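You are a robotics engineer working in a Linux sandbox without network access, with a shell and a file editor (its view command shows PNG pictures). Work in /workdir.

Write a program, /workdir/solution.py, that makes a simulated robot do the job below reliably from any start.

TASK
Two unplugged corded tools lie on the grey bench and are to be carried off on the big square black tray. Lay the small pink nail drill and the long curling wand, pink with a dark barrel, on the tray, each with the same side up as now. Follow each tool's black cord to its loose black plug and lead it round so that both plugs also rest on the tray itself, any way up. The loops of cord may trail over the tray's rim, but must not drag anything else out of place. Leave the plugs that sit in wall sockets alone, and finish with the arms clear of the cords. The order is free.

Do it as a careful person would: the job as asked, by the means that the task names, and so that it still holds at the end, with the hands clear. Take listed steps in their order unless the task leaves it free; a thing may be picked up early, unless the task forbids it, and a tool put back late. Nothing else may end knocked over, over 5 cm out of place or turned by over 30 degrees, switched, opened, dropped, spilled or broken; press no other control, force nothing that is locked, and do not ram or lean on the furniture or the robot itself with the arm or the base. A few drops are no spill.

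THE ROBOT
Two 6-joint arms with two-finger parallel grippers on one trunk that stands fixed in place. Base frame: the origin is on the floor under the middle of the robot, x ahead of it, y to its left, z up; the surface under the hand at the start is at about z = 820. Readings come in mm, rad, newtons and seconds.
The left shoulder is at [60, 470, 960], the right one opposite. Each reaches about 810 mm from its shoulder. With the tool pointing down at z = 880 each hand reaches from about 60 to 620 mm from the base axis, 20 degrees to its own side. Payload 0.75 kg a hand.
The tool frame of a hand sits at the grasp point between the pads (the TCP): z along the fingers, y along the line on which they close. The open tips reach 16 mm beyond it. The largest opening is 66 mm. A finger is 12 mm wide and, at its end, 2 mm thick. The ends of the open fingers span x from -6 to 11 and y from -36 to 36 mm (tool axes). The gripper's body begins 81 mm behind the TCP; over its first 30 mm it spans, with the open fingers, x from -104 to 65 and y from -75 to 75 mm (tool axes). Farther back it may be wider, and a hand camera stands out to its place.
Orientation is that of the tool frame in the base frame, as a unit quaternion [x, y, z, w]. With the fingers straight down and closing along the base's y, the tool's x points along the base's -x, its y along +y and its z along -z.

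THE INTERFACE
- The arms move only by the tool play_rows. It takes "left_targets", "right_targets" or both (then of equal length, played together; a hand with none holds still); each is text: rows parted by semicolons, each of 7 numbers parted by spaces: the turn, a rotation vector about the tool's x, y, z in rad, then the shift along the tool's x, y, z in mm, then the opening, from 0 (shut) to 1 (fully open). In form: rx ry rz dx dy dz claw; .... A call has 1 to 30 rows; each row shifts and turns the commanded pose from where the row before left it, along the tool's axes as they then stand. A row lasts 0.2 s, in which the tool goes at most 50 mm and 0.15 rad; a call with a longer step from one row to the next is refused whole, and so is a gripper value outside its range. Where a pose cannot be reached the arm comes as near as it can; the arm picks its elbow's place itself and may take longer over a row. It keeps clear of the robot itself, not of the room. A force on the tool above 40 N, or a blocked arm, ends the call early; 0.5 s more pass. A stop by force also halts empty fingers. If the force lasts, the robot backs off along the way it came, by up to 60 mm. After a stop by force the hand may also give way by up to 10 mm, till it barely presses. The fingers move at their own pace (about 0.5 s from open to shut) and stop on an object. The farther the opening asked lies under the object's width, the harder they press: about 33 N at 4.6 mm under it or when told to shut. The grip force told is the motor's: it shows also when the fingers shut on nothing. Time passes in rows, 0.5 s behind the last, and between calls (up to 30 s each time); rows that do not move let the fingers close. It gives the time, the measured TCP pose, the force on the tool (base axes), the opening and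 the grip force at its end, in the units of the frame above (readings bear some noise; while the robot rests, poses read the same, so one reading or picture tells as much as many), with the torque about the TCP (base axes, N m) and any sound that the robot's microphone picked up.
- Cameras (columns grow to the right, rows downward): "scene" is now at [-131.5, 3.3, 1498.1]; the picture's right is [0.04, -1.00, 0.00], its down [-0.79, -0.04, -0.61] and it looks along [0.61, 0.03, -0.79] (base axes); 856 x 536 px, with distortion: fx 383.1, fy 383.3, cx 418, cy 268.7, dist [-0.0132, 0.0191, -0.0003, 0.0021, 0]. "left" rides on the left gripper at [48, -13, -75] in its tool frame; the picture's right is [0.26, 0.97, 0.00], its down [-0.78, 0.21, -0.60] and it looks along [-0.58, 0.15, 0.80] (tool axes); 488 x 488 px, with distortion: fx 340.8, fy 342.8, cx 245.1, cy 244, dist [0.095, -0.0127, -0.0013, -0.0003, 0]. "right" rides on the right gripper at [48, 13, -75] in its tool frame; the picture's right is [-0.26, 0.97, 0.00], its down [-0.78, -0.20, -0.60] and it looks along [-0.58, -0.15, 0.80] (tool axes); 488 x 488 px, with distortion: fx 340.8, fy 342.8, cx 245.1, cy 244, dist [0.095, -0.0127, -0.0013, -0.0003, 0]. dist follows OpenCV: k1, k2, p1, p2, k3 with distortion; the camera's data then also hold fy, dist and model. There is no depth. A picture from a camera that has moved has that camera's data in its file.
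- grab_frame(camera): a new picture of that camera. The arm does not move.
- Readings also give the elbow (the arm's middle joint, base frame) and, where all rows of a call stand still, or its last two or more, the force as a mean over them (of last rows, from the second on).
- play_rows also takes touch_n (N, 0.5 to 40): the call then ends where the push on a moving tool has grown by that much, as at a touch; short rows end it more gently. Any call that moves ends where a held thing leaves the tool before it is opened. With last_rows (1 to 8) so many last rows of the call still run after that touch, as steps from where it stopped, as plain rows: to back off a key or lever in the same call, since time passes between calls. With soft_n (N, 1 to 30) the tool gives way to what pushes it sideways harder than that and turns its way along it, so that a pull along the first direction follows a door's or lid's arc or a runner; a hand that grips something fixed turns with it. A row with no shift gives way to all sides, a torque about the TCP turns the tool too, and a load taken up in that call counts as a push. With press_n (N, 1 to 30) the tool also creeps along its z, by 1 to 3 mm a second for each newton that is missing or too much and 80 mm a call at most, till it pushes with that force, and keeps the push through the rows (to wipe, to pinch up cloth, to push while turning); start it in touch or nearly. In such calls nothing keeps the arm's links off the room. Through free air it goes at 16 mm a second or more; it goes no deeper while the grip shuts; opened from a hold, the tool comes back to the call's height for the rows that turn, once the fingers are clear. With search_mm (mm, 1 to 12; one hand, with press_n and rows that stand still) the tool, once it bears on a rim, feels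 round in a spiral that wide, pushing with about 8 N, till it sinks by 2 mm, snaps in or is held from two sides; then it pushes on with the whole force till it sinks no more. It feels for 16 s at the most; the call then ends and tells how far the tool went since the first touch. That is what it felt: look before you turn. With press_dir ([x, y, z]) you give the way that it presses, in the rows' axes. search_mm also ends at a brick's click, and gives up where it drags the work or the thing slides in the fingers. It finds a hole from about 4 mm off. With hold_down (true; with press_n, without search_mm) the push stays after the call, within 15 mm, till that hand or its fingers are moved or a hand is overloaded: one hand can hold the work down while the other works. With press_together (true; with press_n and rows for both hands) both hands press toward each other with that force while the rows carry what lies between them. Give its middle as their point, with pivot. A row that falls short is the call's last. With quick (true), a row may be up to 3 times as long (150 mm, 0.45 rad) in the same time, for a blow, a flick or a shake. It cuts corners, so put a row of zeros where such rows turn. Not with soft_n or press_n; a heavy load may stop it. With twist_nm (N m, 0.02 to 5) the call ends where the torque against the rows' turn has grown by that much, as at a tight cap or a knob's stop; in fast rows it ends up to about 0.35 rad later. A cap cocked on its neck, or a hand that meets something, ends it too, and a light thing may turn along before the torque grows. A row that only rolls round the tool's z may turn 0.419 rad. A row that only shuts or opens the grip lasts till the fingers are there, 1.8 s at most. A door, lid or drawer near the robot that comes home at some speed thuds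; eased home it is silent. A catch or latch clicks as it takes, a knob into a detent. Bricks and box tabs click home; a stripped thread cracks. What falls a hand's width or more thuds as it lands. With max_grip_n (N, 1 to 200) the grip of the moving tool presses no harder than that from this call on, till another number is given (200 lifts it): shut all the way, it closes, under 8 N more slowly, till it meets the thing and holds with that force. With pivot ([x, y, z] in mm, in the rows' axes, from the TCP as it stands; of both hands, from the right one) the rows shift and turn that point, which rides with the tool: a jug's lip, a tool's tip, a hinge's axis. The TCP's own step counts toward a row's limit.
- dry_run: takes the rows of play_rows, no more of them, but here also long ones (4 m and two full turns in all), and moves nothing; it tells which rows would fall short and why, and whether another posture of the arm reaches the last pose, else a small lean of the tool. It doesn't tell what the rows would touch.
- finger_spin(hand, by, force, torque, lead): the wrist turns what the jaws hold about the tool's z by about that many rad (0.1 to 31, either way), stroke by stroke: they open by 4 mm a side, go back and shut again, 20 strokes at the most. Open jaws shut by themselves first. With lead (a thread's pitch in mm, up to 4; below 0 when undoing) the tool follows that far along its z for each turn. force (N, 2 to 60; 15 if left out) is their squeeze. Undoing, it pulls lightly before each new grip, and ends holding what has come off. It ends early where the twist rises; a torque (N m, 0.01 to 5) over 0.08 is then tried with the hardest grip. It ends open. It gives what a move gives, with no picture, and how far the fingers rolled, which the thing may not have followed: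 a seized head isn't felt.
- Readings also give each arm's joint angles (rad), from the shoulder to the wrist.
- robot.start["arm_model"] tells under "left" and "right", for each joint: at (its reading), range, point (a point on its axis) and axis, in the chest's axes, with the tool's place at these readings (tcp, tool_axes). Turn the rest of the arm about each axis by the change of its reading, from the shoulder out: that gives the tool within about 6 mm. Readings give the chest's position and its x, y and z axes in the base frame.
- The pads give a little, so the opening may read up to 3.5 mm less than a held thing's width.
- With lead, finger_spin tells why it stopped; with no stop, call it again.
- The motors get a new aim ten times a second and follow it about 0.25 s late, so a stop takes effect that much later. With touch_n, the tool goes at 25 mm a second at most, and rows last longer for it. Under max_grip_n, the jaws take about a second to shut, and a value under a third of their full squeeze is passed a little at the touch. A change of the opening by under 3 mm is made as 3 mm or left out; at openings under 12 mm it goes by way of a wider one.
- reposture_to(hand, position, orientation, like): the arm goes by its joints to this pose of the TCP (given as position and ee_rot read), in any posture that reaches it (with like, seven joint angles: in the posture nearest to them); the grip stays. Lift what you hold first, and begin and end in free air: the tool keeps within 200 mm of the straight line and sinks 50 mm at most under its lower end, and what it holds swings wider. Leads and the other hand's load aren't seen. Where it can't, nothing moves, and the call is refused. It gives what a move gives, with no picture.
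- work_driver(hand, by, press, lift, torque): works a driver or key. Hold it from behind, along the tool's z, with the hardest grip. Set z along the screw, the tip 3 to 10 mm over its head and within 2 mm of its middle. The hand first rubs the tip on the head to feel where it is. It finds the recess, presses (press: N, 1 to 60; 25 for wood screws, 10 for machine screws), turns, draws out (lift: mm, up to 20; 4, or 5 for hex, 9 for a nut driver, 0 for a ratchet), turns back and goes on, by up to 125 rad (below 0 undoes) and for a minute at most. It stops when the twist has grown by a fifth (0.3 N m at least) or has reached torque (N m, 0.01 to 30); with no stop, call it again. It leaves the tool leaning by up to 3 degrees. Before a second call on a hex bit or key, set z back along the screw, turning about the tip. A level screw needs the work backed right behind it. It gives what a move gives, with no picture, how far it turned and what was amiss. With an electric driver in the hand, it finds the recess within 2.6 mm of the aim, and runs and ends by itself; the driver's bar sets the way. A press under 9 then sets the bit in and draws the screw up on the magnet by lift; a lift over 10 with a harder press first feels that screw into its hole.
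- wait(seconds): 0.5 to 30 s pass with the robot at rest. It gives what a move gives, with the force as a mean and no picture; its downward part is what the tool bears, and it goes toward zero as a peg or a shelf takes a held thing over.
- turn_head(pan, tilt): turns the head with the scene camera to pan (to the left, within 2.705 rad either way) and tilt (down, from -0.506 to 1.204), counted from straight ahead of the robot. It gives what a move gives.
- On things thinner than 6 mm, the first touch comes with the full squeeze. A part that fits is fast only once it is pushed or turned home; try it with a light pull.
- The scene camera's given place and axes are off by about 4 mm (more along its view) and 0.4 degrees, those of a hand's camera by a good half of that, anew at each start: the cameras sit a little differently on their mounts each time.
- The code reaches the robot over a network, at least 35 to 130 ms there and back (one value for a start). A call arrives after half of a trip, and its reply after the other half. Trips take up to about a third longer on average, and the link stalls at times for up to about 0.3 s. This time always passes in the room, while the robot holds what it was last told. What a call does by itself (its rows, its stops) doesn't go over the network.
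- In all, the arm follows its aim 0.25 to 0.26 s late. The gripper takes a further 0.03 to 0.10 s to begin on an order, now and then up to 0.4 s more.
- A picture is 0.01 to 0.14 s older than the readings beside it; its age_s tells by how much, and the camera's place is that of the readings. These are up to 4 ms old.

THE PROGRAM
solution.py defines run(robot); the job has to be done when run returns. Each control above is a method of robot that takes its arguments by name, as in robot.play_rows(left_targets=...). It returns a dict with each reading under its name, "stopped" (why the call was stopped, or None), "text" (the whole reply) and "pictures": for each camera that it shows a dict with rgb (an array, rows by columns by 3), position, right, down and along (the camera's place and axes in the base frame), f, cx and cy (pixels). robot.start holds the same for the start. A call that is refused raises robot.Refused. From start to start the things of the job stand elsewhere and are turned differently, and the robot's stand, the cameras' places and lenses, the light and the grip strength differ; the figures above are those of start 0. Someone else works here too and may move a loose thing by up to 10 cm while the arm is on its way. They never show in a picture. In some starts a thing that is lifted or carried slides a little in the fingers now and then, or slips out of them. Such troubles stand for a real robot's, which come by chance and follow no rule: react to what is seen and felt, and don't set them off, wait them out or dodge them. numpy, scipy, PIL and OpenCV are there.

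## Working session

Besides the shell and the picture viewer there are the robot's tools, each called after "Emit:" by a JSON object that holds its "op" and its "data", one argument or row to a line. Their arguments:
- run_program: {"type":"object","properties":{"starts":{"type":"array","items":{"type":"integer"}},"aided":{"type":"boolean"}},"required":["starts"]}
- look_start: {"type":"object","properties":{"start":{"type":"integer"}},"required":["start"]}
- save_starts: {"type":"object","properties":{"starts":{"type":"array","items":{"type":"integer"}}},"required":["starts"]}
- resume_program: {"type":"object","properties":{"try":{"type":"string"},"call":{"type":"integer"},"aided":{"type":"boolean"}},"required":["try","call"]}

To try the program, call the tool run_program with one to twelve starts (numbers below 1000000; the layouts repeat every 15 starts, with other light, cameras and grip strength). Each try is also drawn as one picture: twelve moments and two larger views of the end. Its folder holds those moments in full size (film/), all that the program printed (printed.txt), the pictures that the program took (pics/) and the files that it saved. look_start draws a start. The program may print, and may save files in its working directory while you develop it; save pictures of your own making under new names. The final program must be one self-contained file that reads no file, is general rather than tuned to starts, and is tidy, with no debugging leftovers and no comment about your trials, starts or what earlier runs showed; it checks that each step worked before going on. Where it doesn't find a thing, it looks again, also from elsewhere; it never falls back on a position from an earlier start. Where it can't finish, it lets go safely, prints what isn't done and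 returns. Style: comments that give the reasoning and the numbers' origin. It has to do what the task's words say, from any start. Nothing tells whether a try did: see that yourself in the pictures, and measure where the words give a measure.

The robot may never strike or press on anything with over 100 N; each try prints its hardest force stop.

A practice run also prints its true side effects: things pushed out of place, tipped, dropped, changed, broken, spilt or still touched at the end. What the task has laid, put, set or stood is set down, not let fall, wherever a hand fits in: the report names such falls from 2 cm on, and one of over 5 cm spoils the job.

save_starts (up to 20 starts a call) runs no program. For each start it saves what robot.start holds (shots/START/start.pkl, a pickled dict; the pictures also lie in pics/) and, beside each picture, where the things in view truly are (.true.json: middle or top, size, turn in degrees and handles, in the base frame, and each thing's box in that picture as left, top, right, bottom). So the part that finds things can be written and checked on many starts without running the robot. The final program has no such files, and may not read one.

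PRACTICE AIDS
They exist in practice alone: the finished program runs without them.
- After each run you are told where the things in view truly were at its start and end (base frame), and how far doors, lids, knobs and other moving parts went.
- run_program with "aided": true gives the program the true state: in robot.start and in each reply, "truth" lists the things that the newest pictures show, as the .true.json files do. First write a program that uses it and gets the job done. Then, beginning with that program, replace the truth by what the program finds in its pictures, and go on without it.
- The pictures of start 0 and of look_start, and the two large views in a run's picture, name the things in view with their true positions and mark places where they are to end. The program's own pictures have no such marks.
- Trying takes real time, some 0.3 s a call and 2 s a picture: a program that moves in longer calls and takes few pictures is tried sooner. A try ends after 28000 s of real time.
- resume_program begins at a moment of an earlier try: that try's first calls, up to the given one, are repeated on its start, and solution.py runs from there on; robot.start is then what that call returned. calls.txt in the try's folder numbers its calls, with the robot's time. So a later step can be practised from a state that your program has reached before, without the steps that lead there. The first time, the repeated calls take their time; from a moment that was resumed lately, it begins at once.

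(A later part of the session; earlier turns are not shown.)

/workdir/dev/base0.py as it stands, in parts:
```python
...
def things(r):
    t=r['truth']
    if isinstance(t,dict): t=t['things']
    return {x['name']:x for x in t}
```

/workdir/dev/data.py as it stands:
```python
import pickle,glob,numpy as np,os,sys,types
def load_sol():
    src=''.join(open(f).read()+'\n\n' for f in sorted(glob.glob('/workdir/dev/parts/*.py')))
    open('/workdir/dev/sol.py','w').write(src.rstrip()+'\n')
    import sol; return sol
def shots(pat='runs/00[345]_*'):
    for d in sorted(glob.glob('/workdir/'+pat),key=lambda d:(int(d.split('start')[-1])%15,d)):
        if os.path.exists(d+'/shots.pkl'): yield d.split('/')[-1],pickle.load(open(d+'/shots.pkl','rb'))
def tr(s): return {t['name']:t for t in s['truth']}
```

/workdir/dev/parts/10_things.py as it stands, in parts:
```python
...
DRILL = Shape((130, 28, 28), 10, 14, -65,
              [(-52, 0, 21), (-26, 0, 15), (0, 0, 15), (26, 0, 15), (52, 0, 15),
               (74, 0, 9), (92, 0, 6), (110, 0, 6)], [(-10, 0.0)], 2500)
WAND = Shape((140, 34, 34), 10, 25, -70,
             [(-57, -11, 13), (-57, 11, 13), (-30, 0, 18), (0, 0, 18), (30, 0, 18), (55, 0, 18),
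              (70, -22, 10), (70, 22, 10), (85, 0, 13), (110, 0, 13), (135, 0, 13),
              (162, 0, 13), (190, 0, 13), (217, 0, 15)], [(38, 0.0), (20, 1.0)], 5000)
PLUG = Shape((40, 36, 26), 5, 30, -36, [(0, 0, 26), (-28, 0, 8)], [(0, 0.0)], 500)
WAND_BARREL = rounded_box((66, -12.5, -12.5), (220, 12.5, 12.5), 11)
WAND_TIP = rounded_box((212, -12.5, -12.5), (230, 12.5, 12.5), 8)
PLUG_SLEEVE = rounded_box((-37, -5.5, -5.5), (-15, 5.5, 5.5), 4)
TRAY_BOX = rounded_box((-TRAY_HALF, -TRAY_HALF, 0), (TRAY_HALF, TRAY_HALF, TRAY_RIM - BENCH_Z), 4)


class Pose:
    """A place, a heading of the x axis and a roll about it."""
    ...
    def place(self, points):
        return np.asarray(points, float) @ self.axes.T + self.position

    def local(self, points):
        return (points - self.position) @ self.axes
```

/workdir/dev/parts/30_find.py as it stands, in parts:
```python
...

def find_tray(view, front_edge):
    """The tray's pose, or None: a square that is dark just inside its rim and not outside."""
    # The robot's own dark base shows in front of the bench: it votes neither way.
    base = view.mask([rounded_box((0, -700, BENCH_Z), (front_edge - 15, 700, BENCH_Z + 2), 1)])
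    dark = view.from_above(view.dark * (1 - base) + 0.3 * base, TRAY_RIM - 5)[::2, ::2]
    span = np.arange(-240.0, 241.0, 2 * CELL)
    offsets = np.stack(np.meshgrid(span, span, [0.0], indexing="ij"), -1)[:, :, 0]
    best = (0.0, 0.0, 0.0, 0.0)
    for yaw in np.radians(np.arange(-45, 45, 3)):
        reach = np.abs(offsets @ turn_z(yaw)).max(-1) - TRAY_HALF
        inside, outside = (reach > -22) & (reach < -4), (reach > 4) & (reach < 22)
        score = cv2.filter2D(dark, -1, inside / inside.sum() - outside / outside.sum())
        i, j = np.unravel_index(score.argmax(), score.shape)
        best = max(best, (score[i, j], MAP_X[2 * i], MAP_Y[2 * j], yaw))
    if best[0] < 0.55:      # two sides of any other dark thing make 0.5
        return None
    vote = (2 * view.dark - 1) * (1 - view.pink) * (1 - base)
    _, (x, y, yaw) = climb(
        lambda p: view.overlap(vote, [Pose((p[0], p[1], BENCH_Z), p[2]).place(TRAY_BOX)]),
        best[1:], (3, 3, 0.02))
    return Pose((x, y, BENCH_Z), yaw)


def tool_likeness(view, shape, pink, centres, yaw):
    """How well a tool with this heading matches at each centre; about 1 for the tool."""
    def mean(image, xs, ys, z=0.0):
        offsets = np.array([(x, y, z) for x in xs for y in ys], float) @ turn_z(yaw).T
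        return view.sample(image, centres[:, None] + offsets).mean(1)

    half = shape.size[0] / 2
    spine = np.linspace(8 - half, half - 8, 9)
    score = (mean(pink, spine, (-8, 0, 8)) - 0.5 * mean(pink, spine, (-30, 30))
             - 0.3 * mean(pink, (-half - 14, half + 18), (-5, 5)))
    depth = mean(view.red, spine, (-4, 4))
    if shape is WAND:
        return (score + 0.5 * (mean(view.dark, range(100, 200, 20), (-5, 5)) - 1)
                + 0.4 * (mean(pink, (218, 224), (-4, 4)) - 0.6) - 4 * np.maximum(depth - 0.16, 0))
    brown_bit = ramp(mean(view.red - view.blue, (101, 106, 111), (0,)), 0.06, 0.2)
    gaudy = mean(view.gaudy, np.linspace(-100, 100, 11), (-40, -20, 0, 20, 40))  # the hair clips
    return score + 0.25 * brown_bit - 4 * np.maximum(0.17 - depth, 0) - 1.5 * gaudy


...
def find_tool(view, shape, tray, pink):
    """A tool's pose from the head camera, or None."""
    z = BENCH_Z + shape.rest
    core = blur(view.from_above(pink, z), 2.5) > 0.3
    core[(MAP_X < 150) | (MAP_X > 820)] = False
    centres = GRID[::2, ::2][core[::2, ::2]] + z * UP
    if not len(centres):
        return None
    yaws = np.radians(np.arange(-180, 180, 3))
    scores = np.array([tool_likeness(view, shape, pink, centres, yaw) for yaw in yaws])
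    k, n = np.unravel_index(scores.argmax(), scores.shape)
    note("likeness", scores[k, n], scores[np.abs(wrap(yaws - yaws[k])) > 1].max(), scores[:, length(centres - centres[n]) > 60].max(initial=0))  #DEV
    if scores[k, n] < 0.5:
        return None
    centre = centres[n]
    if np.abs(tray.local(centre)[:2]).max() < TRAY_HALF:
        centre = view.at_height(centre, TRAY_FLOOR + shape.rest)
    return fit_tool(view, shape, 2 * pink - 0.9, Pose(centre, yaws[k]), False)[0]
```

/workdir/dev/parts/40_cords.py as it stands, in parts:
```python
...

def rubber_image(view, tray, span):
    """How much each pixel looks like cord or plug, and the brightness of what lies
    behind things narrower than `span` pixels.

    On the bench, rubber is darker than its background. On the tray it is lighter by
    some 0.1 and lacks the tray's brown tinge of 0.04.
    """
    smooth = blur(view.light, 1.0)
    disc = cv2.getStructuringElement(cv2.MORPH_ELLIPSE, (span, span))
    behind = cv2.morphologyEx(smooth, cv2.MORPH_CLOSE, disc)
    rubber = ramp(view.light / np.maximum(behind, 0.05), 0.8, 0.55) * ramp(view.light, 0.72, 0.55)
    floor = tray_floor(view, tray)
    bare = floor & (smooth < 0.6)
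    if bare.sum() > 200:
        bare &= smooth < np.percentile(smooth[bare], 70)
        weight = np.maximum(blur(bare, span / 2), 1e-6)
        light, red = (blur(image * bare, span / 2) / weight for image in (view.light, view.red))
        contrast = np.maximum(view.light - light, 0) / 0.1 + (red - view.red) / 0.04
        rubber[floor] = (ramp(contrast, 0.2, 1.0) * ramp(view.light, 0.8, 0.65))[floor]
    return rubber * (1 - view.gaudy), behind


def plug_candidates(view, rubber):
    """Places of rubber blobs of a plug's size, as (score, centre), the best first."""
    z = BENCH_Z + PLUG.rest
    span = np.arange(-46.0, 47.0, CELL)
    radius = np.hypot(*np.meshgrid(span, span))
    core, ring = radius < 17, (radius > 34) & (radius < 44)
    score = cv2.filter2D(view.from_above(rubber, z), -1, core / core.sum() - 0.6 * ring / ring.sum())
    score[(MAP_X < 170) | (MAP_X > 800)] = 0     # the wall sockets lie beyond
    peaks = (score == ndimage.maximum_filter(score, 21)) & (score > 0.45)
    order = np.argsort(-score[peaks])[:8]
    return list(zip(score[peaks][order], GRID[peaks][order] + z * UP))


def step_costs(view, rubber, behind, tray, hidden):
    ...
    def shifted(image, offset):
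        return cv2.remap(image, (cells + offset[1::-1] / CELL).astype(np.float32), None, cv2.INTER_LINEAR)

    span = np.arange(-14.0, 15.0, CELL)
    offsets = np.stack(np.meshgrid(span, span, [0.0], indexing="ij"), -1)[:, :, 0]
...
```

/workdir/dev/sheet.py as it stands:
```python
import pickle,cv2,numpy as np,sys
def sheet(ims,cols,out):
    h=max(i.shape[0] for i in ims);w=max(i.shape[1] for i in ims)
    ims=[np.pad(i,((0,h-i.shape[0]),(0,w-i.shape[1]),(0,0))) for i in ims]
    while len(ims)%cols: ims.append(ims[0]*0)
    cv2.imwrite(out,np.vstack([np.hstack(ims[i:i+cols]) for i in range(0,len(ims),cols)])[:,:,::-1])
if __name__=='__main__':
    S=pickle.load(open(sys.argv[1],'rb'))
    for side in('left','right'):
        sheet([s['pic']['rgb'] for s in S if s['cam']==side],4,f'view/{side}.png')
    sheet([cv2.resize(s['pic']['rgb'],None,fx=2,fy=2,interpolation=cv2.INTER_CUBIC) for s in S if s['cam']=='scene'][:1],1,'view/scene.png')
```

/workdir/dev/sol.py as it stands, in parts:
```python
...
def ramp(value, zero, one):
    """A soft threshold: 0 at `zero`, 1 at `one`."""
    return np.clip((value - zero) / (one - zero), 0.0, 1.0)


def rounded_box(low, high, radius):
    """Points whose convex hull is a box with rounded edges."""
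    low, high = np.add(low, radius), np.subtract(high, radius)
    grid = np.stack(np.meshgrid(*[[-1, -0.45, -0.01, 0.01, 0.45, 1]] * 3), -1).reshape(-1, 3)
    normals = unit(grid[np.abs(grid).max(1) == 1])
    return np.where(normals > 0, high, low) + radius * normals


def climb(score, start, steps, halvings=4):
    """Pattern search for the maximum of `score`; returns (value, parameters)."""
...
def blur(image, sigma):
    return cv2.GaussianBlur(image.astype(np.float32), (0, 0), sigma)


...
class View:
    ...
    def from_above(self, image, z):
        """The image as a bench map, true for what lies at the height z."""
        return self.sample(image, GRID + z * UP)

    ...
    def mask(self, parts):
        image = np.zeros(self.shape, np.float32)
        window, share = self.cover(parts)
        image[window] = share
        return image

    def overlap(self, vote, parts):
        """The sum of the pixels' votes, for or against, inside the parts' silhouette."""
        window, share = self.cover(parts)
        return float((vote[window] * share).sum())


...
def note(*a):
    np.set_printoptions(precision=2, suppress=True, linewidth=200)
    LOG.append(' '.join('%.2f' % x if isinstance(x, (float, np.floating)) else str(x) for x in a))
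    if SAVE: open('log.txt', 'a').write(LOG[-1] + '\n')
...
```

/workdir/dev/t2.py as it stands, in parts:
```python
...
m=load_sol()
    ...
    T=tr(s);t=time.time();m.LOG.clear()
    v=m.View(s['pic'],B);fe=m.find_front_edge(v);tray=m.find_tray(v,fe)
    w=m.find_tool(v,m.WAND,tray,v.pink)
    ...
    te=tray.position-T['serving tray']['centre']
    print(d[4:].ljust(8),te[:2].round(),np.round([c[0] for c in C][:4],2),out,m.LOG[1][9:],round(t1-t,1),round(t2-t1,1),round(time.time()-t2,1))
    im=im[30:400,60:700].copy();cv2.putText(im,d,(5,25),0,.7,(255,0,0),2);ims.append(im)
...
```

View /workdir/view/a.png

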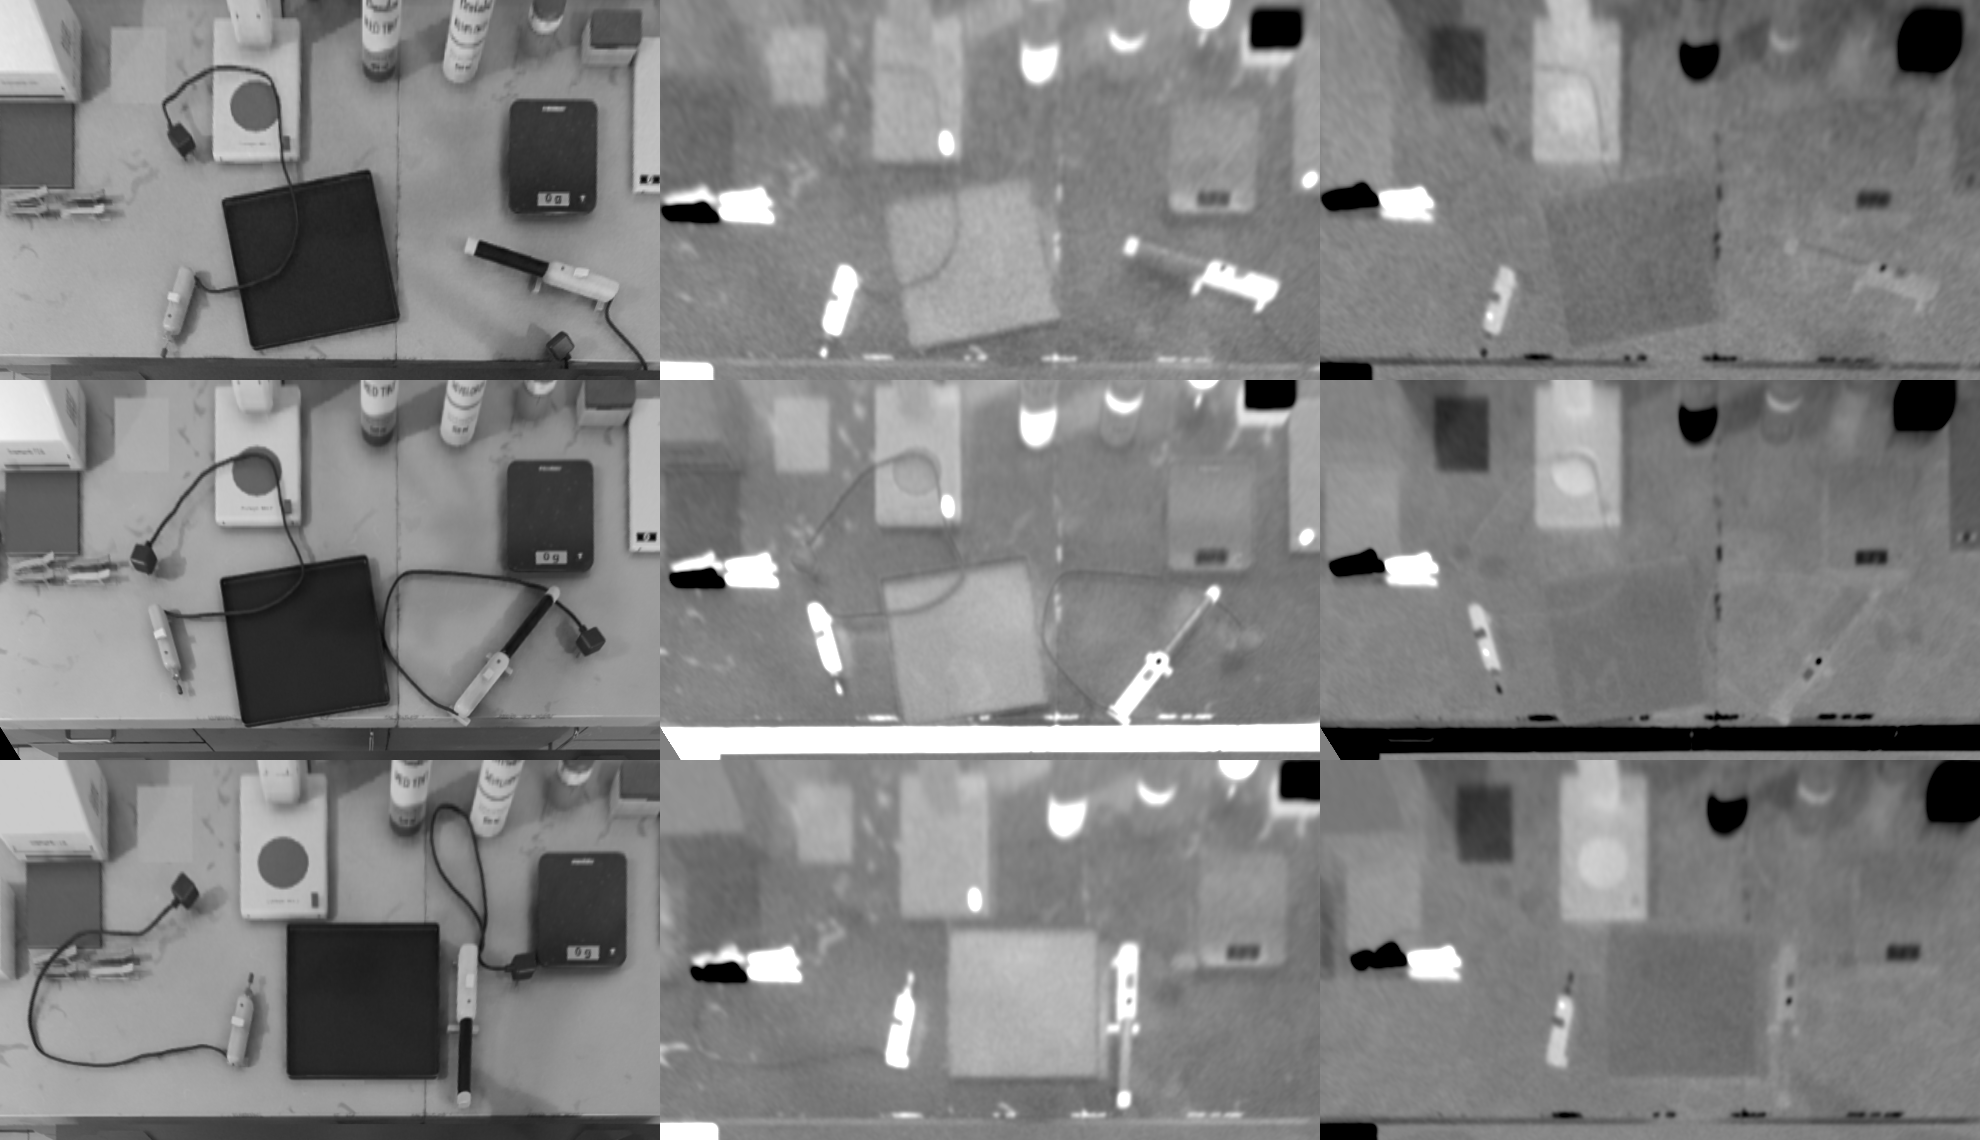

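```bash
cd /workdir/dev && python3 - <<'E'
p='parts/30_find.py';s=open(p).read()
a=s.index('def find_tray');b=s.index('def tool_likeness')
s=s[:a]+'''def find_box(view, image, size, unknown):
    """The pose of a low box of this size, or None: a rectangle in which `image` is high
    just inside the border and low just outside. `unknown` pixels vote neither way."""
    seen = view.from_above(image * (1 - unknown) + 0.3 * unknown, BENCH_Z + 0.6 * size[2])[::2, ::2]
    span = np.arange(-240.0, 241.0, 2 * CELL)
    offsets = np.stack(np.meshgrid(span, span, [0.0], indexing="ij"), -1)[:, :, 0]
    best = (0.0, 0.0, 0.0, 0.0)
    limit = 45 if size[0] == size[1] else 90
    for yaw in np.radians(np.arange(-limit, limit, 4.5)):
        reach = outside(Pose((0, 0, 0), yaw), size, offsets)
        inner, outer = (reach > -22) & (reach < -4), (reach > 4) & (reach < 22)
        score = cv2.filter2D(seen, -1, inner / inner.sum() - outer / outer.sum())
        score[:, np.abs(MAP_Y[::2]) > 640] = 0      # the parked hands
        i, j = np.unravel_index(score.argmax(), score.shape)
        best = max(best, (score[i, j], MAP_X[2 * i], MAP_Y[2 * j], yaw))
    note("box", size, best[0])  #DEV
    if best[0] < 0.6:       # a corner of any larger thing makes 0.5
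        return None
    vote, corners = (2 * image - 1) * (1 - unknown), standing_box(size)
    _, (x, y, yaw) = climb(
        lambda p: view.overlap(vote, [Pose((p[0], p[1], BENCH_Z), p[2]).place(corners)]),
        best[1:], (3, 3, 0.02))
    return Pose((x, y, BENCH_Z), yaw)


'''+s[b:]
s=s.replace("    note(\"likeness\"","    if 0: note(\"likeness\"")
open(p,'w').write(s)
p='parts/10_things.py';s=open(p).read()
s=s.replace('''TRAY_BOX = rounded_box((-TRAY_HALF, -TRAY_HALF, 0), (TRAY_HALF, TRAY_HALF, TRAY_RIM - BENCH_Z), 4)
''','''TRAY_SIZE = (2 * TRAY_HALF, 2 * TRAY_HALF, TRAY_RIM - BENCH_Z)
SCALE_SIZE = (220, 170, 18)
MIXER_SIZE = (270, 170, 20)     # its foot; the column stands at the far end
''')
s+='''

def standing_box(size):
    return rounded_box((-size[0] / 2, -size[1] / 2, 0), (size[0] / 2, size[1] / 2, size[2]), 4)


def outside(pose, size, points):
    """How far the points lie outside a box's footprint; negative inside."""
    return (np.abs(pose.local(points)[..., :2]) - np.array(size[:2]) / 2).max(-1)


def parts_of(shape, pose):
    """A thing's convex parts, for its silhouette."""
    extras = {DRILL: [], WAND: [WAND_BARREL, WAND_TIP], PLUG: [PLUG_SLEEVE]}[shape]
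    return [pose.place(part) for part in [shape.body] + extras]
'''
open(p,'w').write(s)
p='parts/40_cords.py';s=open(p).read()
s=s.replace('def rubber_image(view, tray, span):','def rubber_image(view, tray, span, big):')
s=s.replace('''    behind things narrower than `span` pixels.
''','''    behind things narrower than `span` pixels. `big` masks the large dark things.
''')
s=s.replace('''    behind = cv2.morphologyEx(smooth, cv2.MORPH_CLOSE, disc)
    rubber = ramp(view.light / np.maximum(behind, 0.05), 0.8, 0.55) * ramp(view.light, 0.72, 0.55)
''','''    behind = cv2.morphologyEx(np.maximum(smooth, 0.9 * big), cv2.MORPH_CLOSE, disc)
    rubber = ramp(view.light / np.maximum(behind, 0.05), 0.85, 0.7) * ramp(view.light, 0.66, 0.44)
    rubber = rubber * (1 - 0.7 * big)
    behind = np.where(big > 0.5, 0.4, behind)
''')
s=s.replace("    score[(MAP_X < 170) | (MAP_X > 800)] = 0     # the wall sockets lie beyond\n","    score[(MAP_X < 170) | (MAP_X > 780)] = 0     # the wall sockets lie beyond\n    score[:, np.abs(MAP_Y) > 700] = 0            # and so do the parked hands\n")
s=s.replace("None, cv2.INTER_LINEAR)\n\n    span","None,\n                         cv2.INTER_LINEAR, borderMode=cv2.BORDER_REPLICATE)\n\n    span")
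s=s.replace("return rubber * (1 - view.gaudy), behind","return rubber * ramp(np.maximum(np.abs(view.red), np.abs(view.blue)), 0.13, 0.07), behind")
open(p,'w').write(s)
s=open('t2.py').read()
s=s.replace("tray=m.find_tray(v,fe)","""base=v.mask([m.rounded_box((0,-700,820),(fe-15,700,822),1)]);tray=m.find_box(v,v.dark,m.TRAY_SIZE,np.maximum(base,v.pink))
    big=np.maximum(base,v.mask([tray.place(m.standing_box(m.TRAY_SIZE))]))
    scale=m.find_box(v,v.dark,m.SCALE_SIZE,big);mixer=m.find_box(v,m.ramp(m.blur(v.blue+v.red,1),.02,.06)*m.ramp(v.blue,0,.025),m.MIXER_SIZE,big)
    big=cv2.dilate(np.maximum(big,v.mask([scale.place(m.standing_box(m.SCALE_SIZE))])),np.ones((2,2)))""").replace("/11)|1)","/11)|1,big)").replace("m.LOG[1][9:]","[l[-4:] for l in m.LOG],(scale.position-te)[:2].round(),(mixer.position-te)[:2].round()")
open('t2.py','w').write(s)
E
python3 t2.py 0
```

```text
start0   [7. 4.] [0.95 0.78 0.67 0.66] [([14.9, 4.4, 10.3, 7.5], 1, 38), ([2.4, 18.0, 22.3, 15.3], 0, 34)] ['0.93', '0.74', '0.88'] [ 587. -467.] [722. 105.] 3.5 2.5 8.8
start1   [-6. -6.] [0.97 0.89 0.68 0.66] [([15.1, 1.8, 4.7, 7.9], 1, 35), ([3.2, 10.9, 15.0, 24.5], 0, 31)] ['0.94', '0.69', '0.85'] [ 582. -416.] [720. 153.] 3.1 1.9 5.3
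start2   [6. 0.] [0.96 0.81 0.59 0.52] [([3.1, 12.8, 14.1, 11.0], 0, 37), ([23.5, 6.6, 99.4, 19.8], 1, 33)] ['0.88', '0.73', '0.87'] [ 586. -382.] [729. 203.] 3.5 2.4 5.0
start3   [-7. -1.] [0.94 0.9  0.72 0.66] [([1.5, 18.7, 6.4, 14.2], 0, 37), ([18.8, 4.1, 22.5, 9.4], 1, 32)] ['0.93', '0.72', '0.87'] [ 632. -372.] [776. 204.] 2.9 1.9 4.7
start4   [4. 6.] [0.94 0.91 0.71 0.63] [([12.1, 2.5, 28.3, 12.5], 1, 36), ([2.0, 12.9, 10.9, 3.2], 0, 31)] ['0.95', '0.70', '0.86'] [ 630. -461.] [772. 107.] 3.3 2.6 4.3
start19  [ 1. -0.] [0.94 0.93 0.83 0.81] [([12.0, 2.8, 17.1, 13.1], 1, 37), ([1.8, 14.8, 8.6, 5.0], 0, 32)] ['0.91', '0.65', '0.84'] [ 667. -450.] [780. 107.] 3.1 1.9 5.6
start5   [ 4. -1.] [0.86 0.85 0.59 0.59] [([17.1, 3.5, 11.6, 5.9], 1, 36), ([2.6, 9.9, 4.1, 18.9], 0, 34)] ['0.85', '0.66', '0.84'] [ 641. -426.] [777. 157.] 3.5 2.5 5.0
start6   [-12.  -4.] [0.94 0.89 0.67 0.65] [([2.7, 15.2, 12.5, 4.6], 0, 37), ([19.8, 2.1, 24.1, 13.8], 1, 32)] ['0.86', '0.75', '0.88'] [ 636. -370.] [772. 202.] 3.2 2.0 5.9
start7   [-5. -5.] [0.92 0.88 0.84 0.61] [([2.7, 6.0, 5.2, 4.6], 0, 36), ([9.0, 3.0, 4.4, 8.0], 1, 32)] ['0.87', '0.76', '0.88'] [ 636. -369.] [771. 207.] 2.9 1.9 4.9
start8   [ 12. -10.] [0.94 0.86 0.77 0.68] [([1.8, 15.3, 16.9, 14.2], 0, 37), ([18.8, 3.5, 4.3, 4.3], 1, 31)] ['0.72', '0.64', '0.84'] [ 594. -428.] [729. 159.] 3.2 1.9 4.5
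start10  [-2.  2.] [0.98 0.96 0.64 0.51] [([14.8, 2.7, 9.6, 11.5], 1, 37), ([3.2, 9.6, 10.9, 13.1], 0, 33)] ['0.86', '0.74', '0.88'] [ 632. -373.] [775. 205.] 3.5 2.2 5.0Traceback (most recent call last):
  File "/workdir/dev/t2.py", line 15, in <module>
    big=cv2.dilate(np.maximum(big,v.mask([scale.place(m.standing_box(m.SCALE_SIZE))])),np.ones((2,2)))
                                          ^^^^^^^^^^^
AttributeError: 'NoneType' object has no attribute 'place'
```

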